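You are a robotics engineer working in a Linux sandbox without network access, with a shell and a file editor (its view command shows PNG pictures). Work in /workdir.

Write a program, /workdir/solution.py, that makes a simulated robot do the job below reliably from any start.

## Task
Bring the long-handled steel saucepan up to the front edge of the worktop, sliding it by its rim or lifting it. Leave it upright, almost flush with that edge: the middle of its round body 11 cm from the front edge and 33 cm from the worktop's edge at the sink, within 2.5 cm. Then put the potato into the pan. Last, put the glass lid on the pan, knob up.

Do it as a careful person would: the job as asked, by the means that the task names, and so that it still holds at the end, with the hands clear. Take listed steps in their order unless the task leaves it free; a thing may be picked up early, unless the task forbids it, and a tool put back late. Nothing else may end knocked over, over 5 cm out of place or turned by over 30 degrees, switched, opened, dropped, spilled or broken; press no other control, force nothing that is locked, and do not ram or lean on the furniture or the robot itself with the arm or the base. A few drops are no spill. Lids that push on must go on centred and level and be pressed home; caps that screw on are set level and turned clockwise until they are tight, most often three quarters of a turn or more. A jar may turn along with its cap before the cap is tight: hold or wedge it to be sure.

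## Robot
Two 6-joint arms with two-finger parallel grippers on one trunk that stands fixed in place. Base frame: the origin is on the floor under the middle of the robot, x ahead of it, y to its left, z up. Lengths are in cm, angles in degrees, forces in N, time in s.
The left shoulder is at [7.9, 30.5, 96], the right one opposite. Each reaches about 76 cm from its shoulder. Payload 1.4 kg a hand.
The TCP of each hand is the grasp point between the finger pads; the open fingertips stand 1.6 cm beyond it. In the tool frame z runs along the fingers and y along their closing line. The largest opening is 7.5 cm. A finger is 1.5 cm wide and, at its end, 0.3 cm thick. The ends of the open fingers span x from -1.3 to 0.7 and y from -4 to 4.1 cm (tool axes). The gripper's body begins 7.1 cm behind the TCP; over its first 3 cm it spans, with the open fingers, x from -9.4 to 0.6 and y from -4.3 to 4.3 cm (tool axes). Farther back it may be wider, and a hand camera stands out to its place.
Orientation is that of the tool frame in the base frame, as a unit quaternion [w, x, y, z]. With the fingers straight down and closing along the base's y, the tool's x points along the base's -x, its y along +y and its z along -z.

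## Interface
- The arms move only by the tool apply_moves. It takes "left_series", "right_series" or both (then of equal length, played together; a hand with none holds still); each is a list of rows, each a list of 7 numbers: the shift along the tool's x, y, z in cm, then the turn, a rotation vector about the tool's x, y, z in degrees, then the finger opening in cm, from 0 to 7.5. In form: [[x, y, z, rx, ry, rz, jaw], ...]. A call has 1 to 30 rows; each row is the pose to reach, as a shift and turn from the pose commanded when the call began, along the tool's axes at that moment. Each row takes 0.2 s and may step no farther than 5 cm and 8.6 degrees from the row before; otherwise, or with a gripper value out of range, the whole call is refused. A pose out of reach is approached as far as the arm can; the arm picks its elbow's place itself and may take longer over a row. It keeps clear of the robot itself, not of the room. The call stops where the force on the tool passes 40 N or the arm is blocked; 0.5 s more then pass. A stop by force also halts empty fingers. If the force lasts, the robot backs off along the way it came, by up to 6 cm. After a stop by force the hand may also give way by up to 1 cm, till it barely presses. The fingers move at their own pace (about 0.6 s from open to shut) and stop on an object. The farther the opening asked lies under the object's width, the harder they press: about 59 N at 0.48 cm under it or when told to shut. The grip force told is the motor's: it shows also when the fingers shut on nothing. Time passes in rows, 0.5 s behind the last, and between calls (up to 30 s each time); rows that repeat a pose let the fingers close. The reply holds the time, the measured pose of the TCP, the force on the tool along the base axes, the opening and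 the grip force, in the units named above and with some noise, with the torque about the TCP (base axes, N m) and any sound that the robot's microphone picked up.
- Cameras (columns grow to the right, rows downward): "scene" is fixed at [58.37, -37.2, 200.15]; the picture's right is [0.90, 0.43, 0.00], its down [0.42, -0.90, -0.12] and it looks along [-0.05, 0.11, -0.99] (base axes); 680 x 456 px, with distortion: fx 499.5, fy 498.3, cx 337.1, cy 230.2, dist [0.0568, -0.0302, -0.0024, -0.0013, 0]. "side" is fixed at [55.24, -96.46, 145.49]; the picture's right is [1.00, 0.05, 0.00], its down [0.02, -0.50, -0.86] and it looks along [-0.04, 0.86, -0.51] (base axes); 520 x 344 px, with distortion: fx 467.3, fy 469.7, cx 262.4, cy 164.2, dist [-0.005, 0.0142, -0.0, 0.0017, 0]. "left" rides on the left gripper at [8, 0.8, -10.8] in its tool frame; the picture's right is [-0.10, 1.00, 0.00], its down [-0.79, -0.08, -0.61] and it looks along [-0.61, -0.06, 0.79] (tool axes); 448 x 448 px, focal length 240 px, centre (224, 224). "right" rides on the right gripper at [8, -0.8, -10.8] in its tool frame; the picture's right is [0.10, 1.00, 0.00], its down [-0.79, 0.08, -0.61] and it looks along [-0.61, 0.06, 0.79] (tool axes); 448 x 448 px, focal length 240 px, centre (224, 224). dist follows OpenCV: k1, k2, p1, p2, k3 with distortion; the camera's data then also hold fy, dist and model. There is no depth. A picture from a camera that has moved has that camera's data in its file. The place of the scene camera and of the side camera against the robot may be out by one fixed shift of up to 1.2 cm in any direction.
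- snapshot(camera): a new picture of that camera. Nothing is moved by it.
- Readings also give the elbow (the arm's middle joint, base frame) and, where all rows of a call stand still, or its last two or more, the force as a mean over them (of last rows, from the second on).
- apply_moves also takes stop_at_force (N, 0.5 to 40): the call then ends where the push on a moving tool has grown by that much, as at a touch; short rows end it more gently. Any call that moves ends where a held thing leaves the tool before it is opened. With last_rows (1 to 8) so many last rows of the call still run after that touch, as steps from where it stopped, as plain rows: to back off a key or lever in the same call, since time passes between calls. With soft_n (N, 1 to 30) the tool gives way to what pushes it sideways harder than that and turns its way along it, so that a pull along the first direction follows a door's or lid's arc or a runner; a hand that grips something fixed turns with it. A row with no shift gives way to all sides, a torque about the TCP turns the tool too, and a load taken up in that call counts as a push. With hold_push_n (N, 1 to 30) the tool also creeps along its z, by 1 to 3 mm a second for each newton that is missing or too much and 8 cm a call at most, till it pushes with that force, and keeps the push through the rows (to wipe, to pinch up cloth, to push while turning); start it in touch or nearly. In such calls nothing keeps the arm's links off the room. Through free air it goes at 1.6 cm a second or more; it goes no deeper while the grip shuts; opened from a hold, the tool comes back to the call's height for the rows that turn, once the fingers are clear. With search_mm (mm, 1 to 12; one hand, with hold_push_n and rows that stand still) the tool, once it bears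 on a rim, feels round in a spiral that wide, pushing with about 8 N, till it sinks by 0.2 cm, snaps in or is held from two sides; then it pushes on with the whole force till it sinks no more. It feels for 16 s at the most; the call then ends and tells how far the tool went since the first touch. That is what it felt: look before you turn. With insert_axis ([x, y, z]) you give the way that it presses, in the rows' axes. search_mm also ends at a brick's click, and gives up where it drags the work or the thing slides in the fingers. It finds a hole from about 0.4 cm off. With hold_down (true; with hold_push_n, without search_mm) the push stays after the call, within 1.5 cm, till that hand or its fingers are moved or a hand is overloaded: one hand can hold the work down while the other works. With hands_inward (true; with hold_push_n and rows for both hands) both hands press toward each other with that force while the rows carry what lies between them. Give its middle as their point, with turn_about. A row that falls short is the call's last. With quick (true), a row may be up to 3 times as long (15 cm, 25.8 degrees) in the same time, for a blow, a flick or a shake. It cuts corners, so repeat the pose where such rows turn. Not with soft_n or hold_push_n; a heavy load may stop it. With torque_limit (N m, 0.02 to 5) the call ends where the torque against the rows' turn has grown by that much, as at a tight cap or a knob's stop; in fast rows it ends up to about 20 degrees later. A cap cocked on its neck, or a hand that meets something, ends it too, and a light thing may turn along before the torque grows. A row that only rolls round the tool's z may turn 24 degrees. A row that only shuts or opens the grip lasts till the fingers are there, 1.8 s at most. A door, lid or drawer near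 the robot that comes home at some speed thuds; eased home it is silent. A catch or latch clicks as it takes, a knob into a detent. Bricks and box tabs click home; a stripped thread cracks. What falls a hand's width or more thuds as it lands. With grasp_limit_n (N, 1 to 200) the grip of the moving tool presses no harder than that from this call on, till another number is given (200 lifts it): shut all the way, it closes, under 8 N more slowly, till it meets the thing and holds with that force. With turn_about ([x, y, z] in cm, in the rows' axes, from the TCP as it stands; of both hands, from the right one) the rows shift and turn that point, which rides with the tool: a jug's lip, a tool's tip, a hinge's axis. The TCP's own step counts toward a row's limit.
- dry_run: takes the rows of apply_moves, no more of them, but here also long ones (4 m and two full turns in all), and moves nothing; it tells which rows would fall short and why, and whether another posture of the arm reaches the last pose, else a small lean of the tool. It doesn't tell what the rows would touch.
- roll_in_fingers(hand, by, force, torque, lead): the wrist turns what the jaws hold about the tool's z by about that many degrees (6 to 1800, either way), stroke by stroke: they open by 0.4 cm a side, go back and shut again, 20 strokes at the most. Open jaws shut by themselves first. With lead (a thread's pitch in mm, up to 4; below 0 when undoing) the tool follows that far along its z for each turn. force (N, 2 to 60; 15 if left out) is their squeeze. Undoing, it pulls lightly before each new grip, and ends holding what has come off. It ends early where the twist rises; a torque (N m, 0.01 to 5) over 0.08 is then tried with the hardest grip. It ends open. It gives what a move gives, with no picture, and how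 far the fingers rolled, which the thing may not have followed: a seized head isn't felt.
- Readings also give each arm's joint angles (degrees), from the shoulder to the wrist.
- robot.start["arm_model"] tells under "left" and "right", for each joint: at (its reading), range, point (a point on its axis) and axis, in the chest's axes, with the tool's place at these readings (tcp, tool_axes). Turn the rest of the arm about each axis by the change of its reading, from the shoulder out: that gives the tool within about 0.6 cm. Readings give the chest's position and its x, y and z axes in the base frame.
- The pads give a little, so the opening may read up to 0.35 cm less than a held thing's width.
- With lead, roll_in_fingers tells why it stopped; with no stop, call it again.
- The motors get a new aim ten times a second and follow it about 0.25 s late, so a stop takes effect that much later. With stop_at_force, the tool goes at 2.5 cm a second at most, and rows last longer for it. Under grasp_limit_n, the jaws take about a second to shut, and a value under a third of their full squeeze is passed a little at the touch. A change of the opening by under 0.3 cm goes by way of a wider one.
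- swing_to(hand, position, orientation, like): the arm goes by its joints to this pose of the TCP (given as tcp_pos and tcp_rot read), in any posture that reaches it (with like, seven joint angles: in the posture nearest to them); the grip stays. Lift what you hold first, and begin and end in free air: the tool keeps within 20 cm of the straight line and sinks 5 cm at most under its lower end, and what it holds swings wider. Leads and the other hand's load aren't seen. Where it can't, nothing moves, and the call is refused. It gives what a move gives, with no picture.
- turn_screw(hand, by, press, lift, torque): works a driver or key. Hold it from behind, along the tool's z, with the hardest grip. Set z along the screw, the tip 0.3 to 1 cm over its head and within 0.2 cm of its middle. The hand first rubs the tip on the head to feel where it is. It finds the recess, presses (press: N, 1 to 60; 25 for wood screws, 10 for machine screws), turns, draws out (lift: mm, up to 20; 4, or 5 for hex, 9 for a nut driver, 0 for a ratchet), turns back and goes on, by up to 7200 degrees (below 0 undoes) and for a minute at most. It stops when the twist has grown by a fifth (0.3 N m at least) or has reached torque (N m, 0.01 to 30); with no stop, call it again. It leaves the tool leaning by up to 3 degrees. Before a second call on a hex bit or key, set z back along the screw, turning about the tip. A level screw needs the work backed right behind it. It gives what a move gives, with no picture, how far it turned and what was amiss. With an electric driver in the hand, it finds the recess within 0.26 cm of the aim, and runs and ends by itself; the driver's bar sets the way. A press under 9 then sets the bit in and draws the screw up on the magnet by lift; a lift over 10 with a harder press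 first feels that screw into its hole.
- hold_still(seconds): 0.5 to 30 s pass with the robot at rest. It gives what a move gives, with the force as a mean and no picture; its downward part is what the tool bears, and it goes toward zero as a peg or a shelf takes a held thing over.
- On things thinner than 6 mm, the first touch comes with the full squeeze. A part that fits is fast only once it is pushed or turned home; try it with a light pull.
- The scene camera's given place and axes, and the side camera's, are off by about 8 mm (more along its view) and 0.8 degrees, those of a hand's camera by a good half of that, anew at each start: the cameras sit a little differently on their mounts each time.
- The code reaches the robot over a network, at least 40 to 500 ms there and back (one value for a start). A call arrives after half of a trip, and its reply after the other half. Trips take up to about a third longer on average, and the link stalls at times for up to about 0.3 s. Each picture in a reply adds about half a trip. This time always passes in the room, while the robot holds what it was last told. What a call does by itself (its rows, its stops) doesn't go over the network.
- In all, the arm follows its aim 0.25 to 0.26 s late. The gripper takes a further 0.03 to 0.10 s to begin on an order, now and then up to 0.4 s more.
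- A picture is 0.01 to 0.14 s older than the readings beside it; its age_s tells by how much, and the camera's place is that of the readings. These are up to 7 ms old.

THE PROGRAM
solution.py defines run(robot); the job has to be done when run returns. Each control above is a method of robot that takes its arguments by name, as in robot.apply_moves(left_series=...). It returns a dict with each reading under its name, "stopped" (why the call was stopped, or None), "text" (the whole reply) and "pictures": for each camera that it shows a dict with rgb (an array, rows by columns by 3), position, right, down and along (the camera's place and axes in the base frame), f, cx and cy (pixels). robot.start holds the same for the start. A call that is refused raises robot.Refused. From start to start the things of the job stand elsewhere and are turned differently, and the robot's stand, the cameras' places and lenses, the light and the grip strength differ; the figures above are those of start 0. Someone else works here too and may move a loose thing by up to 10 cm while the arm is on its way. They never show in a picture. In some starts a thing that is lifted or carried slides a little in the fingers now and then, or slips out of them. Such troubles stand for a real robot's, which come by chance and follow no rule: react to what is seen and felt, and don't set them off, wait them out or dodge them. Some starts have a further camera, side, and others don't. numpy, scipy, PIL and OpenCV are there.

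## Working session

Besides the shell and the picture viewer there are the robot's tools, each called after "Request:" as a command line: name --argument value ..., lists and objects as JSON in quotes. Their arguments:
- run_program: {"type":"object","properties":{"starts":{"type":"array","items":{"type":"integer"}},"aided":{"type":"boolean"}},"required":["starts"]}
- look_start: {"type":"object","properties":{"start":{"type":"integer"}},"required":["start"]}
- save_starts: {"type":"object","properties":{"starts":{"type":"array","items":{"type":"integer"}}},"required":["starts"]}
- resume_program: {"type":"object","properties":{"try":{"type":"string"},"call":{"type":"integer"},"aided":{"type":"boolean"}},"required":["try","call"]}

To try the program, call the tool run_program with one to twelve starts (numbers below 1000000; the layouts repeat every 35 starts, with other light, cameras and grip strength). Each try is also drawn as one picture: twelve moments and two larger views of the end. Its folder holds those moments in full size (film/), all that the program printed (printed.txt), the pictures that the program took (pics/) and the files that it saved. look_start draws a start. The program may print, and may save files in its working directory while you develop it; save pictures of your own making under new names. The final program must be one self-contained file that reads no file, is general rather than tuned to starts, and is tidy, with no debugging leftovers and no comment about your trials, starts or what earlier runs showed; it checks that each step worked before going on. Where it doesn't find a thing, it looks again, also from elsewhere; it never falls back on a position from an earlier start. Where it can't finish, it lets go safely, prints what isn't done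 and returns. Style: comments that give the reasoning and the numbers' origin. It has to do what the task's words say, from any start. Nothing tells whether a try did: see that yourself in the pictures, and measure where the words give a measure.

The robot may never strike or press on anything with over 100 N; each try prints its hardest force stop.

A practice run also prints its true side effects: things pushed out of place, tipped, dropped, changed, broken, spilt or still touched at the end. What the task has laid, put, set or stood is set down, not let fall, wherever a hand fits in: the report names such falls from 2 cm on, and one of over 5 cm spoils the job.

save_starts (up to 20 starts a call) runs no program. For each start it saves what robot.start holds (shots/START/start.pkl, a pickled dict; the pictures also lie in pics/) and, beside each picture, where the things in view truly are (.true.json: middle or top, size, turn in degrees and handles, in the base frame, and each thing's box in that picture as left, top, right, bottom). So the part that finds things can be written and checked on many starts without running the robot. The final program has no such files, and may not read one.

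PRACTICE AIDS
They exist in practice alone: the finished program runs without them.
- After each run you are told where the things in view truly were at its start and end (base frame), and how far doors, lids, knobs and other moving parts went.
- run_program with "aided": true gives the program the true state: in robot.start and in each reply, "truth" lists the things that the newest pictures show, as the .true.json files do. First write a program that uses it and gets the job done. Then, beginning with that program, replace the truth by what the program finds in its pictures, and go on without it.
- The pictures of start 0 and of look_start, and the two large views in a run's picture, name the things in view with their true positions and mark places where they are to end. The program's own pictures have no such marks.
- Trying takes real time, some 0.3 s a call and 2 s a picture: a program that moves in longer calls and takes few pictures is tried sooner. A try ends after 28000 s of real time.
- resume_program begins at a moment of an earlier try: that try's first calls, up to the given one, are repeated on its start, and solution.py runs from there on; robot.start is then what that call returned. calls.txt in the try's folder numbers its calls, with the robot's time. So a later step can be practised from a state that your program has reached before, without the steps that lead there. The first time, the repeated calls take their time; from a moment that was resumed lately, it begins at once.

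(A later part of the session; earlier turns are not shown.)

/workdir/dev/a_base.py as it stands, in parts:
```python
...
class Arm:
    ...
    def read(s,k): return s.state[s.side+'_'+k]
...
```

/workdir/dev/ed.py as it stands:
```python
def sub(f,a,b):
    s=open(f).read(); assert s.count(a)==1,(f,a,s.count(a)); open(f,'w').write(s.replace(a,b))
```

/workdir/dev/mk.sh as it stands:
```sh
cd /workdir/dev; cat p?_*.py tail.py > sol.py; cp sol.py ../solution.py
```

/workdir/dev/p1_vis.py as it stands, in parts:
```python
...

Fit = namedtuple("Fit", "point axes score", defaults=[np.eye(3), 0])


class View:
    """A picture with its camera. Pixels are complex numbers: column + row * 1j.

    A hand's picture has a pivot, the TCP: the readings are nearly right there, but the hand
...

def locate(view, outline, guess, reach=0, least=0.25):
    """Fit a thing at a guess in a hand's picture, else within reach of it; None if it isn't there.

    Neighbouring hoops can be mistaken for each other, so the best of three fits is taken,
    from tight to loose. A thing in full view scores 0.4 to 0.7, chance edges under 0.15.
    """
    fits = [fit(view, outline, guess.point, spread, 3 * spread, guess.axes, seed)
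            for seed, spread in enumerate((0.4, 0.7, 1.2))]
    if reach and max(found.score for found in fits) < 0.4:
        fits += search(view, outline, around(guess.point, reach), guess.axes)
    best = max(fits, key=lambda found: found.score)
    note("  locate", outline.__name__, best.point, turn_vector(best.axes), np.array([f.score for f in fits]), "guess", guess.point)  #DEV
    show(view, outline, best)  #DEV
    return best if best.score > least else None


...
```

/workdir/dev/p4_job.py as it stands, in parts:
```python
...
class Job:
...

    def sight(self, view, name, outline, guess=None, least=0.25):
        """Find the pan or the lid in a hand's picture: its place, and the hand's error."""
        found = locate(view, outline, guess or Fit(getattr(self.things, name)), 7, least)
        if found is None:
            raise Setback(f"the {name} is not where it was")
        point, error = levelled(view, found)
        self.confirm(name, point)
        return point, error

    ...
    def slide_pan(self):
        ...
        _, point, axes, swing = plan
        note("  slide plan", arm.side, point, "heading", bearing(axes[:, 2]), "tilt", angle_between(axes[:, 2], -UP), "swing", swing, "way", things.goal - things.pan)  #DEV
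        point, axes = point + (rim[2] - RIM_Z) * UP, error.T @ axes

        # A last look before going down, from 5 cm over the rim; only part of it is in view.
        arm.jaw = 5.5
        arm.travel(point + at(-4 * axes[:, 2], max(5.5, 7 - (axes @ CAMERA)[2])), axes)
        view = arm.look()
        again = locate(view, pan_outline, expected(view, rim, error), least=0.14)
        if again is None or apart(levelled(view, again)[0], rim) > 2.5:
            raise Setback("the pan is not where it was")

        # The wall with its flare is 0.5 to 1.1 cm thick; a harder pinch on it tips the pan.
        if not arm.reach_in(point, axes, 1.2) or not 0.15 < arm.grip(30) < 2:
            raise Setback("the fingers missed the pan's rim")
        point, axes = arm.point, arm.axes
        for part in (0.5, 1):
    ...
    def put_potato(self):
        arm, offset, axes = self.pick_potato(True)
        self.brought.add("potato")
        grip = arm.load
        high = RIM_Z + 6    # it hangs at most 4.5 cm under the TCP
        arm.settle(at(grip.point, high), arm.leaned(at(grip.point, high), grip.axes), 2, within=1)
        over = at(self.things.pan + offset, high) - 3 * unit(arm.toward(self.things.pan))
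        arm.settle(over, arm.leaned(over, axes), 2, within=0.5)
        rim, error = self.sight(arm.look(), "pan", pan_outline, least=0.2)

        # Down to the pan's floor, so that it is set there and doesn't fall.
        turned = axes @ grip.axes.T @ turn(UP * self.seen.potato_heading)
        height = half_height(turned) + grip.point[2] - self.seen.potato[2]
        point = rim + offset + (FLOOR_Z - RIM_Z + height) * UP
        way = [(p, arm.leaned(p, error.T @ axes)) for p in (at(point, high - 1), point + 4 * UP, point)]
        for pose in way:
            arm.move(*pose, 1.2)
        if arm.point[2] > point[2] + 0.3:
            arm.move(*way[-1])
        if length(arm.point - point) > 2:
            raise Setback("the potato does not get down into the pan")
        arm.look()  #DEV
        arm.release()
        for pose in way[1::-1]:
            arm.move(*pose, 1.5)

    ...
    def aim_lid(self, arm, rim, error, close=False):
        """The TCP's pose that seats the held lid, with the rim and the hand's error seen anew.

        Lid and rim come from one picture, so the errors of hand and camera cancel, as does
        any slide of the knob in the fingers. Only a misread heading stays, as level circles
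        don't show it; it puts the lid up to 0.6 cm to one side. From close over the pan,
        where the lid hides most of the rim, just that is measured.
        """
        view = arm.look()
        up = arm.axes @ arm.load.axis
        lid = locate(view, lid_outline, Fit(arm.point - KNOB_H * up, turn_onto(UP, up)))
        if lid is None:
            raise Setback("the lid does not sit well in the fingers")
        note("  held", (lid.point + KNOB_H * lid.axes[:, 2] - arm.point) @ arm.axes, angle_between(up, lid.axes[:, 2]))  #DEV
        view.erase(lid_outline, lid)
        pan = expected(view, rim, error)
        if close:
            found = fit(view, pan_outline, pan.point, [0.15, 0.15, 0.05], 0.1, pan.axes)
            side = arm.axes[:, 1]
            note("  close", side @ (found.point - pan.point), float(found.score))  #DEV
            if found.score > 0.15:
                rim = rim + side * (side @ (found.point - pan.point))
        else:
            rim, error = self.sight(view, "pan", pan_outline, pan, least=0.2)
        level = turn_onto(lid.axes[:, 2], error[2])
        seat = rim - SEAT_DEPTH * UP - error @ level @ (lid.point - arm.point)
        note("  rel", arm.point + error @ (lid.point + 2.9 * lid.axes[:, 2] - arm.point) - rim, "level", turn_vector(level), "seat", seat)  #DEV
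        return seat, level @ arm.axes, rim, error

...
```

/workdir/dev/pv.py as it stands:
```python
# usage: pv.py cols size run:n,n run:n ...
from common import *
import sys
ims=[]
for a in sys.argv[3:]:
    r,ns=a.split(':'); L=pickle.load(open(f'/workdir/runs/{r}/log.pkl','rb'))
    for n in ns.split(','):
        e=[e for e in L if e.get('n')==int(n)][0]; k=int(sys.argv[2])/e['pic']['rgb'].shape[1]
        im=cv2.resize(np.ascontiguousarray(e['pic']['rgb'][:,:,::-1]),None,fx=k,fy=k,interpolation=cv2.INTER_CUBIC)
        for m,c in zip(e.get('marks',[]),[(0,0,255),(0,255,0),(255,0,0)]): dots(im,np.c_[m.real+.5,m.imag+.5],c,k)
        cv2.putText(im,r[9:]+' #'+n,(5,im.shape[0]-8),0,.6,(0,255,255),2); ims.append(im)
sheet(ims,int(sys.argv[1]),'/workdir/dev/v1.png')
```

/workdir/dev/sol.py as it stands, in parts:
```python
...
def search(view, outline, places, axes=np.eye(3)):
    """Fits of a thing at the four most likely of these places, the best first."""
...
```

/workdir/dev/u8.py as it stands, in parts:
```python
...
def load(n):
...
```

Request:
run_program --starts '[420,421,422,423,424,425,426,427,428,429,430,431]' --aided true

```text
start 420: the program ran to its end; ended at 166 s after 110 calls; force stops 0; side effects: none; picture: runs/021_start420/film.png
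truly, at the start (base frame, cm): saucepan middle [72.0, -34.1, 94.9], turned -90.0 degrees; long worktop top [47.0, 22.0, 90.0], turned -90.0 degrees; potato middle [45.2, -45.6, 92.6], turned -173.0 degrees; saucepan lid middle [50.0, 3.0, 92.9], turned -90.0 degrees; dishwasher start button middle [35.4, -43.5, 79.1], slid to -0.0 (shut 0.0, open 0.2); dishwasher program dial middle [34.5, -15.7, 79.7], turned to 0.0 degrees (shut 0.0, open 240.0); cutlery drawer middle [53.2, 40.5, 72.7], slid to 0.0 (shut 0.0, open 46.0); bottle brush middle [63.5, 10.0, 93.2], turned -92.0 degrees
truly, at the end (base frame, cm): saucepan middle [49.8, -25.6, 94.9], turned -44.0 degrees; long worktop top [47.0, 22.0, 90.0], turned -90.0 degrees; potato middle [44.0, -20.0, 93.1], turned -159.0 degrees; saucepan lid middle [44.0, -19.8, 101.6], turned -123.0 degrees
truly, parts that move: dishwasher start button slides from 0 (shut) to 2 (open) mm: -0 at the start, -0 to -0 on the way, -0 at the end; dishwasher program dial turns from 0 (shut) to 240 (open) degrees: 0 at the start, 0 to 0 on the way, 0 at the end; cutlery drawer slides from 0 (shut) to 460 (open) mm: 0 at the start, 0 to 0 on the way, 0 at the end
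Looking again: the lid slipped out of the fingers
Done: the pan stands at the front edge, with the potato in it and the lid on.

start 421: the program ran to its end; ended at 141 s after 84 calls; force stops 0; side effects: none; picture: runs/021_start421/film.png
truly, at the start (base frame, cm): saucepan middle [65.5, -24.2, 94.9], turned -90.0 degrees; long worktop top [47.0, 32.0, 90.0], turned -90.0 degrees; potato middle [49.9, -34.0, 92.6], turned 178.0 degrees; saucepan lid middle [50.0, 13.0, 92.9], turned -90.0 degrees; dishwasher start button middle [35.4, -33.5, 79.1], slid to -0.0 (shut 0.0, open 0.2); cutlery drawer middle [53.2, 50.5, 72.7], slid to 0.0 (shut 0.0, open 46.0); dishwasher program dial middle [34.5, -5.7, 79.7], turned to 0.0 degrees (shut 0.0, open 240.0); bottle brush middle [63.5, 20.0, 93.2], turned -92.0 degrees
truly, at the end (base frame, cm): saucepan middle [51.1, -13.5, 94.9], turned -30.0 degrees; long worktop top [47.0, 32.0, 90.0], turned -90.0 degrees; potato middle [44.1, -9.8, 93.1], turned -145.0 degrees; saucepan lid middle [43.8, -9.6, 101.6], turned -113.0 degrees
truly, parts that move: dishwasher start button slides from 0 (shut) to 2 (open) mm: -0 at the start, -0 to -0 on the way, -0 at the end; cutlery drawer slides from 0 (shut) to 460 (open) mm: 0 at the start, 0 to 0 on the way, 0 at the end; dishwasher program dial turns from 0 (shut) to 240 (open) degrees: 0 at the start, 0 to 0 on the way, 0 at the end
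Done: the pan stands at the front edge, with the potato in it and the lid on.

start 422: the program ran to its end; ended at 250 s after 142 calls; force stops 0; side effects: none; picture: runs/021_start422/film.png
truly, at the start (base frame, cm): saucepan middle [64.9, -2.2, 94.9], turned -90.0 degrees; long worktop top [42.0, 57.0, 90.0], turned -90.0 degrees; potato middle [42.6, -9.5, 92.6], turned -14.0 degrees; saucepan lid middle [43.5, 34.5, 92.9], turned -96.0 degrees; colander tray middle [55.5, -55.5, 85.2], turned -90.0 degrees; dishwasher power button middle [30.4, 25.0, 79.1], slid to -0.0 (shut 0.0, open 0.2); dishwasher program dial middle [29.5, 19.3, 79.7], turned to 0.0 degrees (shut 0.0, open 240.0); bottle brush middle [58.5, 45.0, 93.2], turned -92.0 degrees; waste cover middle [62.2, -54.2, 67.6], turned -90.0 degrees; dish brush middle [65.5, 42.0, 92.0], turned -86.0 degrees
truly, at the end (base frame, cm): saucepan middle [46.1, 9.8, 94.9], turned -41.0 degrees; long worktop top [42.0, 57.0, 90.0], turned -90.0 degrees; potato middle [39.6, 15.6, 93.1], turned -18.0 degrees; saucepan lid middle [39.8, 15.4, 101.6], turned -123.0 degrees; bottle brush middle [58.5, 45.0, 93.2], turned -92.0 degrees; colander tray middle [55.5, -55.5, 85.2], turned -90.0 degrees
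truly, parts that move: dishwasher power button slides from 0 (shut) to 2 (open) mm: -0 at the start, -0 to -0 on the way, -0 at the end; dishwasher program dial turns from 0 (shut) to 240 (open) degrees: 0 at the start, 0 to 0 on the way, 0 at the end; tap spout turns from 0 (shut) to 50 (open) degrees: 0 at the start, 0 to 0 on the way, 0 at the end; dishwasher start button slides from 0 (shut) to 2 (open) mm: -0 at the start, -0 to -0 on the way, -0 at the end
Looking again: the pan is not where it was
Done: the pan stands at the front edge, with the potato in it and the lid on.

start 423: the program ran to its end; ended at 165 s after 102 calls; force stops 0; side effects: none; picture: runs/021_start423/film.png
truly, at the start (base frame, cm): saucepan middle [71.5, -26.6, 94.9], turned -90.0 degrees; long worktop top [52.0, 32.0, 90.0], turned -90.0 degrees; potato middle [47.0, -38.9, 92.6], turned 122.0 degrees; saucepan lid middle [53.7, 21.6, 92.9], turned -86.0 degrees; dishwasher start button middle [40.4, -33.5, 79.1], slid to -0.0 (shut 0.0, open 0.2); dishwasher program dial middle [39.5, -5.7, 79.7], turned to 0.0 degrees (shut 0.0, open 240.0); dishwasher power button middle [40.4, 0.0, 79.1], slid to -0.0 (shut 0.0, open 0.2); cutlery drawer middle [58.2, 50.5, 72.7], slid to 0.0 (shut 0.0, open 46.0); bottle brush middle [68.5, 20.0, 93.2], turned -92.0 degrees
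truly, at the end (base frame, cm): saucepan middle [53.1, -17.6, 94.9], turned -58.0 degrees; long worktop top [52.0, 32.0, 90.0], turned -90.0 degrees; potato middle [48.5, -10.5, 93.1], turned -151.0 degrees; saucepan lid middle [48.7, -10.6, 101.5], turned -118.0 degrees
truly, parts that move: dishwasher start button slides from 0 (shut) to 2 (open) mm: -0 at the start, -0 to -0 on the way, -0 at the end; dishwasher program dial turns from 0 (shut) to 240 (open) degrees: 0 at the start, 0 to 0 on the way, 0 at the end; dishwasher power button slides from 0 (shut) to 2 (open) mm: -0 at the start, -0 to -0 on the way, -0 at the end; cutlery drawer slides from 0 (shut) to 460 (open) mm: 0 at the start, 0 to 0 on the way, 0 at the end
Looking again: the pan is not where it was
Done: the pan stands at the front edge, with the potato in it and the lid on.

start 424: the program ran to its end; ended at 186 s after 115 calls; force stops 0; side effects: none; picture: runs/021_start424/film.png
truly, at the start (base frame, cm): saucepan middle [67.5, -11.0, 94.9], turned -90.0 degrees; long worktop top [47.0, 42.0, 90.0], turned -90.0 degrees; potato middle [51.5, -27.4, 92.6], turned 60.0 degrees; saucepan lid middle [50.0, 23.0, 92.9], turned -90.0 degrees; dishwasher start button middle [35.4, -23.6, 79.1], slid to -0.0 (shut 0.0, open 0.2); bottle brush middle [63.5, 30.0, 93.2], turned -92.0 degrees; cutlery drawer middle [53.2, 60.5, 72.7], slid to 0.0 (shut 0.0, open 46.0); dish brush middle [70.5, 27.0, 92.0], turned -86.0 degrees
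truly, at the end (base frame, cm): saucepan middle [49.6, -5.7, 94.9], turned -46.0 degrees; long worktop top [47.0, 42.0, 90.0], turned -90.0 degrees; potato middle [43.9, 0.4, 93.1], turned 41.0 degrees; saucepan lid middle [43.7, 0.1, 101.6], turned -137.0 degrees
truly, parts that move: dishwasher start button slides from 0 (shut) to 2 (open) mm: -0 at the start, -0 to -0 on the way, -0 at the end; cutlery drawer slides from 0 (shut) to 460 (open) mm: 0 at the start, 0 to 0 on the way, 0 at the end; dishwasher program dial turns from 0 (shut) to 240 (open) degrees: 0 at the start, 0 to 0 on the way, 0 at the end
Looking again: the lid is not where it was
Looking again: the lid slipped out of the fingers
Done: the pan stands at the front edge, with the potato in it and the lid on.

start 425: the program ran to its end; ended at 187 s after 112 calls; force stops 0; side effects: none; picture: runs/021_start425/film.png
truly, at the start (base frame, cm): saucepan middle [68.1, -18.5, 94.9], turned -90.0 degrees; potato middle [40.5, -27.1, 92.6], turned -18.0 degrees; saucepan lid middle [48.3, 28.2, 92.9], turned -100.0 degrees; dishwasher start button middle [35.4, -23.6, 79.1], slid to -0.0 (shut 0.0, open 0.2); bottle brush middle [63.5, 30.0, 93.2], turned -92.0 degrees; cutlery drawer middle [53.2, 60.5, 72.7], slid to 0.0 (shut 0.0, open 46.0); dish brush middle [70.5, 27.0, 92.0], turned -86.0 degrees
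truly, at the end (base frame, cm): saucepan middle [47.3, -8.1, 94.9], turned -64.0 degrees; potato middle [42.9, -1.4, 93.1], turned 46.0 degrees; saucepan lid middle [43.7, -0.8, 101.6], turned -134.0 degrees
truly, parts that move: dishwasher start button slides from 0 (shut) to 2 (open) mm: -0 at the start, -0 to -0 on the way, -0 at the end; cutlery drawer slides from 0 (shut) to 460 (open) mm: 0 at the start, 0 to 0 on the way, 0 at the end; dishwasher program dial turns from 0 (shut) to 240 (open) degrees: 0 at the start, 0 to 0 on the way, 0 at the end
Looking again: the pan is not where it was
Done: the pan stands at the front edge, with the potato in it and the lid on.

start 426: the program ran to its end; ended at 138 s after 92 calls; force stops 0; side effects: none; picture: runs/021_start426/film.png
truly, at the start (base frame, cm): saucepan middle [70.1, -25.8, 94.9], turned -90.0 degrees; long worktop top [47.0, 27.0, 90.0], turned -90.0 degrees; potato middle [45.1, -39.8, 92.6], turned 168.0 degrees; saucepan lid middle [50.0, 8.0, 92.9], turned -90.0 degrees; dishwasher start button middle [35.4, -38.6, 79.1], slid to -0.0 (shut 0.0, open 0.2); dishwasher program dial middle [34.5, -10.8, 79.7], turned to 0.0 degrees (shut 0.0, open 240.0); cutlery drawer middle [53.2, 45.5, 72.7], slid to 0.0 (shut 0.0, open 46.0); bottle brush middle [63.5, 15.0, 93.2], turned -92.0 degrees
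truly, at the end (base frame, cm): saucepan middle [49.9, -20.1, 94.9], turned -41.0 degrees; long worktop top [47.0, 27.0, 90.0], turned -90.0 degrees; potato middle [43.0, -14.7, 93.1], turned -156.0 degrees; saucepan lid middle [43.7, -14.6, 101.5], turned -113.0 degrees
truly, parts that move: dishwasher start button slides from 0 (shut) to 2 (open) mm: -0 at the start, -0 to -0 on the way, -0 at the end; dishwasher program dial turns from 0 (shut) to 240 (open) degrees: 0 at the start, 0 to 0 on the way, 0 at the end; cutlery drawer slides from 0 (shut) to 460 (open) mm: 0 at the start, 0 to 0 on the way, 0 at the end
Done: the pan stands at the front edge, with the potato in it and the lid on.

start 427: the program ran to its end; ended at 162 s after 107 calls; force stops 0; side effects: none; picture: runs/021_start427/film.png
truly, at the start (base frame, cm): saucepan middle [69.5, -24.7, 94.9], turned -90.0 degrees; long worktop top [47.0, 37.0, 90.0], turned -90.0 degrees; potato middle [54.5, -30.6, 92.6], turned 101.0 degrees; saucepan lid middle [49.3, 8.4, 92.9], turned -91.0 degrees; dishwasher start button middle [35.4, -28.5, 79.1], slid to -0.0 (shut 0.0, open 0.2); cutlery drawer middle [53.2, 55.5, 72.7], slid to 0.0 (shut 0.0, open 46.0); bottle brush middle [63.5, 25.0, 93.2], turned -92.0 degrees
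truly, at the end (base frame, cm): saucepan middle [50.6, -8.1, 94.9], turned -28.0 degrees; long worktop top [47.0, 37.0, 90.0], turned -90.0 degrees; potato middle [42.9, -4.3, 93.1], turned 38.0 degrees; saucepan lid middle [43.3, -4.3, 101.5], turned -103.0 degrees
truly, parts that move: dishwasher start button slides from 0 (shut) to 2 (open) mm: -0 at the start, -0 to -0 on the way, -0 at the end; cutlery drawer slides from 0 (shut) to 460 (open) mm: 0 at the start, 0 to 0 on the way, 0 at the end; dishwasher program dial turns from 0 (shut) to 240 (open) degrees: 0 at the start, 0 to 0 on the way, 0 at the end
Done: the pan stands at the front edge, with the potato in it and the lid on.

start 428: the program ran to its end; ended at 159 s after 94 calls; force stops 0; side effects: none; picture: runs/021_start428/film.png
truly, at the start (base frame, cm): saucepan middle [72.8, -14.6, 94.9], turned -90.0 degrees; long worktop top [52.0, 47.0, 90.0], turned -90.0 degrees; potato middle [52.9, -21.7, 92.6], turned 175.0 degrees; saucepan lid middle [55.0, 28.0, 92.9], turned -90.0 degrees; dishwasher program dial middle [39.5, 9.3, 79.7], turned to 0.0 degrees (shut 0.0, open 240.0); bottle brush middle [68.5, 35.0, 93.2], turned -92.0 degrees
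truly, at the end (base frame, cm): saucepan middle [54.4, -1.1, 94.9], turned -47.0 degrees; long worktop top [52.0, 47.0, 90.0], turned -90.0 degrees; potato middle [49.6, 5.7, 93.1], turned -134.0 degrees; saucepan lid middle [48.7, 5.1, 101.6], turned -115.0 degrees
truly, parts that move: dishwasher program dial turns from 0 (shut) to 240 (open) degrees: 0 at the start, 0 to 0 on the way, 0 at the end
Done: the pan stands at the front edge, with the potato in it and the lid on.

start 429: the program ran to its end; ended at 147 s after 90 calls; force stops 0; side effects: none; picture: runs/021_start429/film.png
truly, at the start (base frame, cm): saucepan middle [66.9, -21.3, 94.9], turned -90.0 degrees; long worktop top [47.0, 42.0, 90.0], turned -90.0 degrees; potato middle [42.3, -29.9, 92.6], turned 87.0 degrees; saucepan lid middle [49.7, 27.9, 92.9], turned -90.0 degrees; dishwasher start button middle [35.4, -23.6, 79.1], slid to -0.0 (shut 0.0, open 0.2); bottle brush middle [63.5, 30.0, 93.2], turned -92.0 degrees; cutlery drawer middle [53.2, 60.5, 72.7], slid to 0.0 (shut 0.0, open 46.0); dish brush middle [70.5, 27.0, 92.0], turned -86.0 degrees
truly, at the end (base frame, cm): saucepan middle [48.3, -6.3, 94.9], turned -60.0 degrees; long worktop top [47.0, 42.0, 90.0], turned -90.0 degrees; potato middle [44.7, 1.5, 93.1], turned -136.0 degrees; saucepan lid middle [44.1, 0.8, 101.5], turned -128.0 degrees
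truly, parts that move: dishwasher start button slides from 0 (shut) to 2 (open) mm: -0 at the start, -0 to -0 on the way, -0 at the end; cutlery drawer slides from 0 (shut) to 460 (open) mm: 0 at the start, 0 to 0 on the way, 0 at the end; dishwasher program dial turns from 0 (shut) to 240 (open) degrees: 0 at the start, 0 to 0 on the way, 0 at the end
Done: the pan stands at the front edge, with the potato in it and the lid on.

start 430: the program ran to its end; ended at 133 s after 83 calls; force stops 0; side effects: none; picture: runs/021_start430/film.png
truly, at the start (base frame, cm): saucepan middle [66.7, -25.5, 94.9], turned -90.0 degrees; long worktop top [42.0, 27.0, 90.0], turned -90.0 degrees; potato middle [46.2, -41.8, 92.6], turned -70.0 degrees; saucepan lid middle [45.0, 8.0, 92.9], turned -90.0 degrees; dishwasher start button middle [30.4, -38.6, 79.1], slid to -0.0 (shut 0.0, open 0.2); bottle brush middle [58.5, 15.0, 93.2], turned -92.0 degrees; cutlery drawer middle [48.2, 45.5, 72.7], slid to 0.0 (shut 0.0, open 46.0); dish brush middle [65.5, 12.0, 92.0], turned -86.0 degrees; dishwasher program dial middle [29.5, -10.8, 79.7], turned to 0.0 degrees (shut 0.0, open 240.0)
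truly, at the end (base frame, cm): saucepan middle [45.5, -20.5, 94.9], turned -45.0 degrees; long worktop top [42.0, 27.0, 90.0], turned -90.0 degrees; potato middle [38.7, -15.0, 93.1], turned 27.0 degrees; saucepan lid middle [39.6, -14.5, 101.5], turned -108.0 degrees
truly, parts that move: dishwasher start button slides from 0 (shut) to 2 (open) mm: -0 at the start, -0 to -0 on the way, -0 at the end; cutlery drawer slides from 0 (shut) to 460 (open) mm: 0 at the start, 0 to 0 on the way, 0 at the end; dishwasher program dial turns from 0 (shut) to 240 (open) degrees: 0 at the start, 0 to 0 on the way, 0 at the end
Done: the pan stands at the front edge, with the potato in it and the lid on.

start 431: the program ran to its end; ended at 136 s after 92 calls; force stops 0; side effects: none; picture: runs/021_start431/film.png
truly, at the start (base frame, cm): saucepan middle [68.3, -19.5, 94.9], turned -90.0 degrees; long worktop top [52.0, 37.0, 90.0], turned -90.0 degrees; potato middle [49.1, -28.7, 92.6], turned -78.0 degrees; saucepan lid middle [52.9, 23.4, 92.9], turned -177.0 degrees; dishwasher start button middle [40.4, -28.5, 79.1], slid to -0.0 (shut 0.0, open 0.2); dishwasher power button middle [40.4, 5.1, 79.1], slid to -0.0 (shut 0.0, open 0.2); bottle brush middle [68.5, 25.0, 93.2], turned -92.0 degrees; cutlery drawer middle [58.2, 55.5, 72.7], slid to 0.0 (shut 0.0, open 46.0)
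truly, at the end (base frame, cm): saucepan middle [54.6, -11.0, 94.9], turned -47.0 degrees; long worktop top [52.0, 37.0, 90.0], turned -90.0 degrees; potato middle [49.0, -4.0, 93.1], turned -144.0 degrees; saucepan lid middle [49.0, -4.9, 101.5], turned 152.0 degrees
truly, parts that move: dishwasher start button slides from 0 (shut) to 2 (open) mm: -0 at the start, -0 to -0 on the way, -0 at the end; dishwasher power button slides from 0 (shut) to 2 (open) mm: -0 at the start, -0 to -0 on the way, -0 at the end; cutlery drawer slides from 0 (shut) to 460 (open) mm: 0 at the start, 0 to 0 on the way, 0 at the end; dishwasher program dial turns from 0 (shut) to 240 (open) degrees: 0 at the start, 0 to 0 on the way, 0 at the end
Done: the pan stands at the front edge, with the potato in it and the lid on.
```

```bash
cd /workdir/dev; python3 w6.py '021_*'; cd ../runs; for s in 422 423 425; do echo == $s; grep -v "^    [rl] to\|scores\|view (" 021_start$s/notes.txt | awk '/STEP put_potato/{exit} 1' | cut -c1-190; done; grep -h SEATED 021_*/notes.txt | cut -c1-80
```

```text
9 14 [ 1.81 -0.63 -0.04 -0.24] [6.93 2.87 0.18 0.36] [26.76 10.83  0.39  1.21]
10 12 [-0.08  0.22 -0.11 -0.24] [0.43 0.45 0.17 0.38] [0.84 0.89 0.38 1.21]
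7 12 [-0.07  0.22  0.03 -0.18] [0.42 0.45 0.16 0.36] [0.84 0.89 0.48 0.79]
== 422
#6 scene t 10.30 pan [64.9  6.1 94.9] y-90 t0 pot [42.6 -9.5 92.6] y-14 t0 lid [43.5 34.5 92.9] y-96 t0
SURVEY [38.43 14.94 90.  ] [64.44  6.05 99.4 ] -90 [42.42 -9.76 92.65] -20.62 [42.8  34.32 90.  ] pan off [26.02 -8.89  9.4 ]
STEP slide_pan
#9 left t 18.20 pan [64.9  6.1 94.9] y-90 t0 pot [42.6 -9.5 92.6] y-14 t0 lid [43.5 34.5 92.9] y-96 t0
  fingers [ 0.69 -0.03 -0.57  0.46]
  locate pan_outline [64.59  6.08 98.33] [-0.42  2.81  0.  ] [0.48 0.5  0.51] guess [64.44  6.05 99.4 ]
  confirm pan [65.1   6.15 98.85] shift [0.66 0.1  0.  ]
  slide plan left [65.39 14.55 98.  ] heading -1.97 tilt 55.00 swing 45 way [-26.02   8.89  -9.4 ]
#14 left t 25.30 pan [64.9  6.1 94.9] y-90 t0 pot [42.6 -9.5 92.6] y-14 t0 lid [43.5 34.5 92.9] y-96 t0
  locate pan_outline [65.14  6.33 98.59] [-0.34  1.98 -0.  ] [0.39 0.38 0.38] guess [64.84  6.11 98.78]
    grip 0.91 30.40 [65.45 14.57 97.3 ]
    open 4.50 [32.64 21.51 97.08] 
#24 scene t 48.40 pan [39.14 14.27 94.9 ] y-47 t0 pot [42.6 -9.5 92.6] y-14 t0 lid [43.5 34.5 92.9] y-96 t0
SURVEY [38.43 14.94 90.  ] [38.61 13.98 99.4 ] -46 [42.44 -9.78 92.65] -19.81 [42.8  34.31 90.  ] pan off [ 0.18 -0.96  9.4 ]
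== 423
#7 scene t 10.90 pan [ 71.5 -18.3  94.9] y-90 t0 pot [ 47.  -38.9  92.6] y122 t0 lid [53.7 21.6 92.9] y-86 t0
SURVEY [ 49.55 -10.2   90.  ] [ 72.44 -18.34  99.4 ] -91 [ 47.46 -39.15  92.65] -63.55 [54.42 22.05 90.  ] pan off [22.89 -8.14  9.4 ]
STEP slide_pan
#10 right t 17.90 pan [ 71.5 -18.3  94.9] y-90 t0 pot [ 47.  -38.9  92.6] y122 t0 lid [53.7 21.6 92.9] y-86 t0
  fingers [ 0.55 -0.45 -0.69  0.52]
  locate pan_outline [ 72.2  -17.98 101.84] [ 0.86 -4.43  0.  ] [0.42 0.49 0.51] guess [ 72.44 -18.34  99.4 ]
  confirm pan [ 71.61 -18.09 100.96] shift [-0.82  0.24  0.  ]
  slide plan right [ 66.18 -11.68  98.  ] heading 40.28 tilt 60.00 swing 31 way [-22.89   8.14  -9.4 ]
#13 right t 22.10 pan [ 63.03 -15.91  94.9 ] y-93 t0 pot [ 47.  -38.9  92.6] y122 t0 lid [53.7 21.6 92.9] y-86 t0
  locate pan_outline [ 72.33 -13.4  102.64] [ 1.01  1.78 -0.05] [0.09 0.08 0.13] guess [ 72.23 -17.97 101.55]
SETBACK the pan is not where it was
#15 scene t 28.00 pan [ 63.03 -15.91  94.9 ] y-93 t0 pot [ 47.  -38.9  92.6] y122 t0 lid [53.7 21.6 92.9] y-86 t0
SURVEY [ 49.55 -10.2   90.  ] [ 63.89 -16.04  99.4 ] -94 [ 47.46 -39.14  92.65] -63.19 [54.42 22.05 90.  ] pan off [14.34 -5.84  9.4 ]
STEP slide_pan
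#19 right t 35.90 pan [ 63.03 -15.91  94.9 ] y-93 t0 pot [ 47.  -38.9  92.6] y122 t0 lid [53.7 21.6 92.9] y-86 t0
  fingers [ 0.54 -0.41 -0.62  0.51]
  locate pan_outline [ 63.9  -15.56 101.4 ] [ 0.21 -4.46  0.  ] [0.4  0.44 0.45] guess [ 63.48 -15.92  99.4 ]
  confirm pan [ 63.28 -15.59 100.48] shift [-0.61  0.45  0.  ]
  slide plan right [58.57 -8.63 98.  ] heading 34.12 tilt 45.00 swing 34 way [-14.34   5.84  -9.4 ]
#23 right t 41.40 pan [ 63.03 -15.91  94.9 ] y-93 t0 pot [ 47.  -38.9  92.6] y122 t0 lid [53.7 21.6 92.9] y-86 t0
  locate pan_outline [ 63.16 -15.42 101.19] [ 1.64 -4.52 -0.06] [0.31 0.33 0.34] guess [ 63.6  -15.57 101.04]
    grip 0.69 46.10 [58.52 -8.5  98.52]
    open 4.46 [39.68 -6.01 98.35] 
#34 scene t 63.00 pan [ 48.7  -10.56  94.9 ] y-58 t0 pot [ 47.  -38.9  92.6] y122 t0 lid [53.7 21.6 92.9] y-86 t0
SURVEY [ 49.55 -10.2   90.  ] [ 49.31 -10.43  99.4 ] -59 [ 47.46 -39.15  92.65] -63.56 [54.41 22.05 90.  ] pan off [-0.24 -0.23  9.4 ]
== 425
#7 scene t 11.00 pan [ 68.1 -10.2  94.9] y-90 t0 pot [ 40.5 -27.1  92.6] y-18 t0 lid [48.3 28.2 92.9] y-100 t0
SURVEY [44.75 -0.6  90.  ] [ 69.11 -10.76  99.4 ] -90 [ 41.34 -27.75  92.65] -27.80 [49.11 28.13 90.  ] pan off [ 24.36 -10.17   9.4 ]
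STEP slide_pan
#10 right t 18.10 pan [ 68.1 -10.2  94.9] y-90 t0 pot [ 40.5 -27.1  92.6] y-18 t0 lid [48.3 28.2 92.9] y-100 t0
  fingers [0.63 0.09 0.07 0.29]
  locate pan_outline [ 68.06  -9.78 100.02] [ 1.81 -0.26  0.  ] [0.54 0.56 0.57] guess [ 69.11 -10.76  99.4 ]
  confirm pan [ 68.02 -10.06  99.84] shift [-1.09  0.71  0.  ]
  slide plan right [61.79 -4.42 98.  ] heading 47.83 tilt 55.00 swing 30 way [-24.36  10.17  -9.4 ]
#14 right t 23.60 pan [77.07 -9.81 94.9 ] y-87 t0 pot [ 40.5 -27.1  92.6] y-18 t0 lid [48.3 28.2 92.9] y-100 t0
  locate pan_outline [ 68.25  -7.14 101.82] [-0.99  1.19 -0.02] [0.06 0.1  0.14] guess [68.05 -9.84 99.78]
SETBACK the pan is not where it was
#17 scene t 30.50 pan [77.07 -9.81 94.9 ] y-87 t0 pot [ 40.5 -27.1  92.6] y-18 t0 lid [48.3 28.2 92.9] y-100 t0
SURVEY [44.75 -0.6  90.  ] [ 78.23 -10.52  99.4 ] -86 [ 41.34 -27.74  92.65] -28.72 [49.13 28.17 90.  ] pan off [33.49 -9.92  9.4 ]
STEP slide_pan
#21 right t 38.80 pan [77.07 -9.81 94.9 ] y-87 t0 pot [ 40.5 -27.1  92.6] y-18 t0 lid [48.3 28.2 92.9] y-100 t0
  fingers [ 0.73 -0.04  0.1   0.07]
  locate pan_outline [77.03 -9.33 99.84] [ 1.63 -0.27  0.  ] [0.5  0.52 0.52] guess [ 77.69 -10.17  99.4 ]
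  confirm pan [76.99 -9.6  99.68] shift [-1.24  0.92  0.  ]
  draw plan right [ 70.4  -11.49  99.37] heading 16.03 tilt 64.00
#27 right t 46.00 pan [76.92 -9.82 94.9 ] y-86 t0 pot [ 40.5 -27.1  92.6] y-18 t0 lid [48.3 28.2 92.9] y-100 t0
#29 right t 49.20 pan [ 71.06 -10.73  94.9 ] y-80 t0 pot [ 40.5 -27.1  92.6] y-18 t0 lid [48.3 28.2 92.9] y-100 t0
#34 scene t 58.40 pan [ 70.76 -10.83  94.9 ] y-80 t0 pot [ 40.5 -27.1  92.6] y-18 t0 lid [48.3 28.2 92.9] y-100 t0
SURVEY [44.75 -0.6  90.  ] [ 71.85 -11.35  99.4 ] -80 [ 41.35 -27.76  92.65] -28.07 [49.09 28.19 90.  ] pan off [ 27.1  -10.76   9.4 ]
STEP slide_pan
#37 right t 65.80 pan [ 70.76 -10.83  94.9 ] y-80 t0 pot [ 40.5 -27.1  92.6] y-18 t0 lid [48.3 28.2 92.9] y-100 t0
  fingers [0.67 0.   0.09 0.1 ]
  locate pan_outline [ 70.69 -10.45  99.78] [ 1.66 -0.01  0.  ] [0.55 0.57 0.57] guess [ 71.23 -10.89  99.4 ]
  confirm pan [ 70.69 -10.72  99.67] shift [-1.16  0.63  0.  ]
  slide plan right [64.59 -4.95 98.  ] heading 46.60 tilt 60.00 swing 20 way [-27.1   10.76  -9.4 ]
#41 right t 71.20 pan [ 70.76 -10.83  94.9 ] y-80 t0 pot [ 40.5 -27.1  92.6] y-18 t0 lid [48.3 28.2 92.9] y-100 t0
  locate pan_outline [ 70.86 -10.53  99.61] [ 1.43 -0.4   0.01] [0.37 0.37 0.37] guess [ 70.69 -10.49  99.58]
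    grip 0.84 30.90 [64.91 -4.95 97.96]
    open 4.52 [35.41  3.91 97.94] 
#52 scene t 95.70 pan [43.66 -0.64 94.9 ] y-64 t0 pot [ 40.5 -27.1  92.6] y-18 t0 lid [48.3 28.2 92.9] y-100 t0
SURVEY [44.75 -0.6  90.  ] [44.41 -1.19 99.4 ] -65 [ 41.35 -27.74  92.65] -28.06 [49.11 28.13 90.  ] pan off [-0.34 -0.59  9.4 ]
SEATED ((0.5571023128177263), ([ 0.09,  0.03, -0.03]))
SEATED ((0.35351099149432924), ([-0.04, -0.09, -0.01]))
SEATED ((0.6329146948900246), ([ 0.05,  0.14, -0.09]))
SEATED ((0.12630474032628136), ([-0.07, -0.03, -0.13]))
SEATED ((0.5864518240004911), ([-0.02, -0.  ,  0.08]))
SEATED ((0.4923666653122116), ([ 0.02, -0.03, -0.02]))
SEATED ((0.5199453773704534), ([-0.11,  0.03, -0.12]))
SEATED ((0.6312516747321263), ([ 0.21,  0.15, -0.19]))
SEATED ((0.8727310944505718), ([-0.03,  0.1 , -0.05]))
SEATED ((1.3402945193567266), ([ 0.  ,  0.13, -0.03]))
SEATED ((0.24616614830019312), ([-0.03,  0.03, -0.06]))
SEATED ((0.3963239394080911), ([ 0.09,  0.24, -0.04]))
```

```bash
cd /workdir/runs; grep -v "scores\|view (" 021_start422/notes.txt | awk '/STEP put_potato/{n=1} n' | grep -B14 -A8 SETBACK | cut -c1-190
cd ../dev; cat > w7.py <<'EOF'
import glob,re,sys,numpy as np
R={}
for f in sorted(glob.glob('/workdir/runs/0[12][1-9]_*/notes.txt')+glob.glob('/workdir/runs/020_*/notes.txt')):
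    if re.search('01[456]_',f): continue
    L=open(f).read().split('\n'); step='';k=0
    for i,l in enumerate(L):
        if l.startswith('STEP'): step=l[5:];k=0
        if l.startswith('  locate pan'):
            sc=max(map(float,re.findall(r'\[(.*?)\]',l)[2].split())); k+=1
            bad=any(x.startswith('SETBACK') for x in L[i+1:i+3])
            R.setdefault((step,min(k,2),bad),[]).append((sc,f.split('/')[3]))
for k,v in sorted(R.items()):
    v.sort(); print(k,len(v),[(a,b[:3]+b[9:]) for a,b in (v[::-1] if k[2] else v)[:5]])
EOF
python3 w7.py
```

```text
    l to [40.32 -7.75 95.19] err [-0.14 -0.5   0.54] [-1.15 -0.39 -0.36] lag [ 0.57  1.4  -2.09] F [-6.2, 1.4, 1.9] w 7.49  
    l to [40.32 -7.75 95.19] err [-0.11 -0.46  0.49] [-0.8  -0.2  -0.17] lag [ 0.68  1.86 -2.58] F [-7.1, 0.9, 4.1] w 7.49  
#34 left t 64.50 pan [42.85  5.17 94.9 ] y-48 t0 pot [42.6 -9.5 92.6] y-14 t0 lid [43.5 34.5 92.9] y-96 t0
  potato (([41.38, -7.95, 92.65]), (-22.676071627983195)) 0.42456424 32.43
    l to [41.38 -7.95 92.65] err [ 0.27  0.57 -0.98] [1.21 1.37 0.56] lag [ 0.41  1.29 -1.6 ] F [-6.9, 4.8, 2.1] w 7.49  
    l to [41.38 -7.95 92.65] err [ 0.23  0.58 -0.87] [1.07 1.17 0.54] lag [ 0.18  0.71 -0.73] F [5.3, -7.7, 3.9] w 7.49  
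    l to [41.38 -7.95 92.65] err [ 0.13  0.45 -0.86] [1.28 0.17 0.39] lag [0.05 0.26 0.13] F [-4.2, 4.2, -2.3] w 7.49  
    grip 6.26 34.50 [41.41 -7.42 91.81]
    l to [ 41.41  -7.42 105.4 ] err [ 0.01  0.4  -1.8 ] [2.69 1.74 0.1 ] lag [ 0.14 -0.22  1.91] F [4.3, -4.4, -0.6] w 6.26  
    l to [ 41.41  -7.42 105.4 ] err [-0.18  0.1  -0.14] [ 0.7   0.23 -0.12] lag [ 0.32 -0.32  2.05] F [0.1, 1.8, -5.1] w 6.26  
    l to [ 33.93  17.02 105.4 ] err [ 0.59 -0.16  1.68] [-1.29 -1.52  0.94] lag [-0.27 -0.16  0.37] F [5.9, -3.9, 3.1] w 6.26  
    l to [ 33.93  17.02 105.4 ] err [-0.12  0.15  0.07] [-0.27  0.61  0.18] lag [-0.15 -0.31  0.3 ] F [2.6, -2.7, 0.0] w 6.26  
#43 left t 78.50 pan [43.58  6.65 94.9 ] y-51 t0 pot [ 35.5  16.  105.9] y-19 t15 lid [43.5 34.5 92.9] y-96 t0
  locate pan_outline [44.97  9.47 97.54] [-0.82 -5.79  0.  ] [-0.02  0.02  0.04  0.13  0.13  0.12  0.11] guess [37.56 15.33 99.4 ]
SETBACK the pan is not where it was
    l to [ 33.81  17.17 105.47] err [-0.02 -0.04 -0.01] [ 0.01 -0.01 -0.14] lag [-0.13 -0.27  0.31] F [3.6, -0.8, 0.5] w 6.26  
    l to [ 41.13  -7.13 103.71] err [-0.54  0.18 -0.42] [ 0.61 -0.12 -0.95] lag [ 0.42 -0.45  0.73] F [-0.5, 1.7, -1.1] w 6.16  
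    l to [ 41.13  -7.13 103.71] err [-0.07 -0.19  0.08] [-0.08 -0.05  0.17] lag [ 0.49 -0.25  0.65] F [-6.7, 8.4, -8.4] w 6.16  
    l to [41.13 -7.13 91.71] err [-0.02 -0.06  0.52] [-0.25 -0.66  0.08] lag [ 0.51 -0.19  0.13] F [2.9, -5.2, 1.6] w 6.16  
    l to [41.13 -7.13 91.71] err [0.09 0.04 0.2 ] [-0.24 -0.44  0.19] lag [ 0.43 -0.22 -0.07] F [-4.1, 4.1, -2.3] w 6.16  
#49 left t 92.10 pan [43.58  6.65 94.9 ] y-51 t0 pot [42.8 -8.5 92.6] y-16 t2 lid [43.5 34.5 92.9] y-96 t0
    open 7.48 [41.28 -7.21 92.03] 
    l to [40.09 -6.85 95.76] err [ 0.4  -0.05 -1.38] [0.32 0.54 0.05] lag [-0.03 -0.05  1.19] F [-4.2, 4.8, -4.7] w 7.47  
('put_lid', 1, False) 53 [(0.24, '011116'), (0.25, '011108'), (0.26, '011117'), (0.27, '011111'), (0.29, '011119')]
('put_lid', 1, True) 1 [(0.25, '011108')]
('put_lid', 2, False) 24 [(0.28, '011108'), (0.3, '011116'), (0.34, '011117'), (0.34, '011118'), (0.36, '011111')]
('put_potato', 1, False) 52 [(0.26, '021430'), (0.28, '021422'), (0.29, '012128'), (0.29, '013133'), (0.29, '021426')]
('put_potato', 1, True) 5 [(0.33, '011111'), (0.3, '011116'), (0.25, '013158'), (0.22, '011118'), (0.13, '021422')]
('slide_pan', 1, False) 97 [(0.41, '012124'), (0.41, '013124'), (0.45, '021423'), (0.48, '011118'), (0.48, '011121')]
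('slide_pan', 2, False) 58 [(0.28, '013158'), (0.28, '013161'), (0.28, '019143'), (0.29, '011118'), (0.3, '012126')]
('slide_pan', 2, True) 34 [(0.51, '011116'), (0.51, '011116'), (0.5, '011116'), (0.5, '011116'), (0.49, '011116')]
```

```bash
cd /workdir/runs; grep -v "scores\|view (" 021_start422/notes.txt | awk '/STEP put_potato/{n++} n==1' | head -18 | cut -c1-190; grep "SURVEY\|STEP\|SETB" 021_start422/notes.txt | cut -c1-150; cd ../dev; python3 - <<'EOF'
import pickle
L=pickle.load(open('/workdir/runs/021_start422/log.pkl','rb'))
print([e['n'] for e in L if 'pic' in e][:9])
EOF
python3 pv.py 4 400 021_start422:$(grep -o "^#[0-9]* left" ../runs/021_start422/notes.txt | sed -n 3,6p | tr -d '#a-z ' | paste -sd,)
```

```text
STEP put_potato
    l to [ 40.42  -8.88 109.  ] err [0.16 0.16 0.18] [-0.53 -0.49  0.39] lag [-0.16 -0.16 -0.18] F [-7.2, 8.4, -7.4] w 7.50  
    l to [ 40.42  -8.88 104.4 ] err [-0.12 -0.03  0.28] [ 0.28 -0.21 -0.44] lag [-0.04 -0.13 -0.46] F [2.0, -1.5, 1.8] w 7.50  
#27 left t 57.10 pan [41.15  9.37 94.9 ] y-48 t0 pot [42.6 -9.5 92.6] y-14 t0 lid [43.5 34.5 92.9] y-96 t0
  fingers [ 0.5  -0.05 -0.56  0.52]
  potato (([41.4 , -8.43, 92.65]), (-21.766014290516758)) 0.3858462 39.26
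  confirm potato [41.4  -8.43 92.65] shift [-1.05  1.35  0.  ]
  potato plan left heading -19.81 tilt 25.00 lean 0.00
    l to [39.21 -7.64 97.63] err [-0.14  0.06 -0.1 ] [ 0.19  0.34 -0.45] lag [ 0.1  -0.18 -0.36] F [-8.3, 8.1, -4.5] w 7.50  
#29 left t 59.60 pan [42.85  5.17 94.9 ] y-48 t0 pot [42.6 -9.5 92.6] y-14 t0 lid [43.5 34.5 92.9] y-96 t0
  fingers [ 0.58 -0.15 -0.55  0.51]
  potato (([41.43, -8.15, 92.65]), (-22.489866503861727)) 0.42950076 34.83
    l to [40.32 -7.75 95.19] err [-0.16 -0.56  0.6 ] [-1.28 -0.96 -0.25] lag [ 0.26  0.37 -0.96] F [0.4, -3.8, 4.5] w 7.49  
    l to [40.32 -7.75 95.19] err [-0.18 -0.54  0.59] [-1.4  -0.34 -0.3 ] lag [ 0.43  0.91 -1.55] F [-3.5, 1.3, 2.0] w 7.50  
    l to [40.32 -7.75 95.19] err [-0.14 -0.5   0.54] [-1.15 -0.39 -0.36] lag [ 0.57  1.4  -2.09] F [-6.2, 1.4, 1.9] w 7.49  
    l to [40.32 -7.75 95.19] err [-0.11 -0.46  0.49] [-0.8  -0.2  -0.17] lag [ 0.68  1.86 -2.58] F [-7.1, 0.9, 4.1] w 7.49  
#34 left t 64.50 pan [42.85  5.17 94.9 ] y-48 t0 pot [42.6 -9.5 92.6] y-14 t0 lid [43.5 34.5 92.9] y-96 t0
  potato (([41.38, -7.95, 92.65]), (-22.676071627983195)) 0.42456424 32.43
SURVEY [38.43 14.94 90.  ] [64.44  6.05 99.4 ] -90 [42.42 -9.76 92.65] -20.62 [42.8  34.32 90.  ] pan off [26.02 -8.89  9.4 ]
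STEP slide_pan
SURVEY [38.43 14.94 90.  ] [38.61 13.98 99.4 ] -46 [42.44 -9.78 92.65] -19.81 [42.8  34.31 90.  ] pan off [ 0.18 -0.96  9.4 ]
STEP put_potato
SETBACK the pan is not where it was
SURVEY [38.43 14.94 90.  ] [43.27  6.68 99.4 ] -52 [42.58 -8.81 92.65] -22.20 [42.8  34.32 90.  ] pan off [ 4.85 -8.26  9.4 ]
STEP slide_pan
SURVEY [38.43 14.94 90.  ] [38.93 15.06 99.4 ] -41 [42.58 -8.82 92.65] -22.87 [42.8  34.31 90.  ] pan off [0.5  0.12 9.4 ]
STEP put_potato
SURVEY [38.43 14.94 90.  ] [39.34 15.01 99.4 ] -41 [39.17 15.38 92.65] -26.90 [42.8  34.31 90.  ] pan off [0.91 0.07 9.4 ]
STEP put_lid
SURVEY [38.43 14.94 90.  ] [39.3  15.22 99.4 ] -42 [39.41 15.5  92.65] 0 [39.3  15.22 98.65] pan off [0.87 0.28 9.4 ]
[6, 9, 14, 24, 27, 29, 34, 43, 49]
```

View /workdir/dev/v1.png

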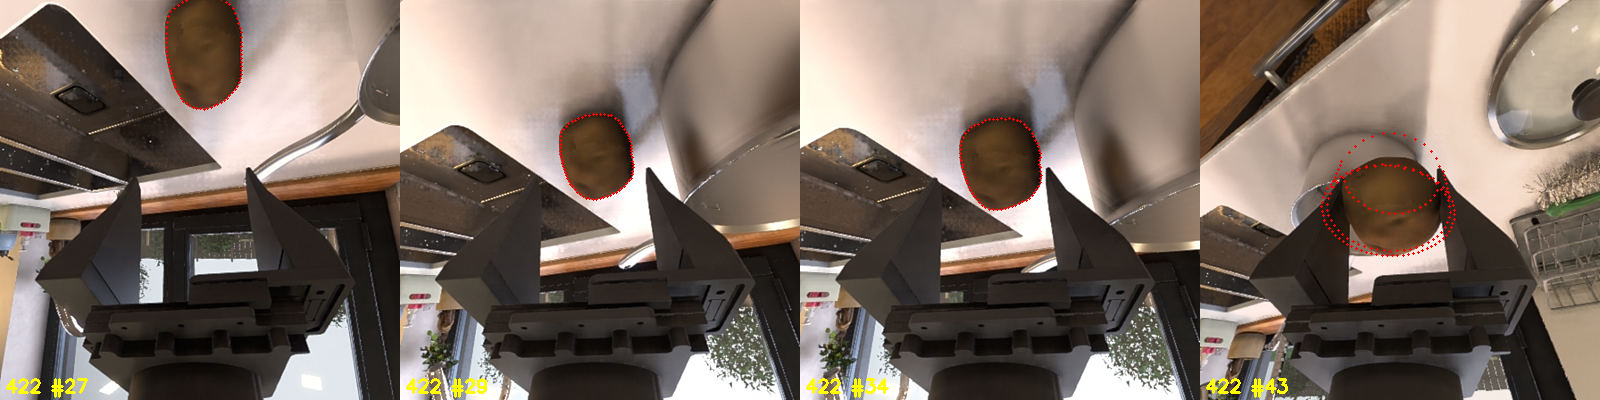

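```bash
cd /workdir/dev; python3 - <<'EOF'
from ed import sub
sub('p1_vis.py', '''Fit = namedtuple("Fit", "point axes score", defaults=[np.eye(3), 0])
''', '''Fit = namedtuple("Fit", "point axes score", defaults=[np.eye(3), 0])

# The least scores that count as found in a hand's picture. A thing in full view scores
# 0.4 to 0.7, a pan half hidden by the fingers or their load 0.25 to 0.4, chance edges under 0.15.
IN_VIEW, HALF_HIDDEN = 0.25, 0.18
''')
sub('p1_vis.py', 'def locate(view, outline, guess, reach=0, least=0.25):', 'def locate(view, outline, guess, reach=0, least=IN_VIEW):')
sub('p1_vis.py', '''    from tight to loose. A thing in full view scores 0.4 to 0.7, chance edges under 0.15.
''', '''    from tight to loose.
''')
sub('p4_job.py', 'guess=None, least=0.25):', 'guess=None, least=IN_VIEW):')
sub('p4_job.py', 'least=0.14)', 'least=HALF_HIDDEN)')
sub('p4_job.py', '"pan", pan_outline, least=0.2)', '"pan", pan_outline, least=HALF_HIDDEN)')
sub('p4_job.py', '"pan", pan_outline, pan, least=0.2)', '"pan", pan_outline, pan, least=HALF_HIDDEN)')
EOF
sh mk.sh; cd ..; python3 -B -c "import solution"
```

```text
(no output)
```

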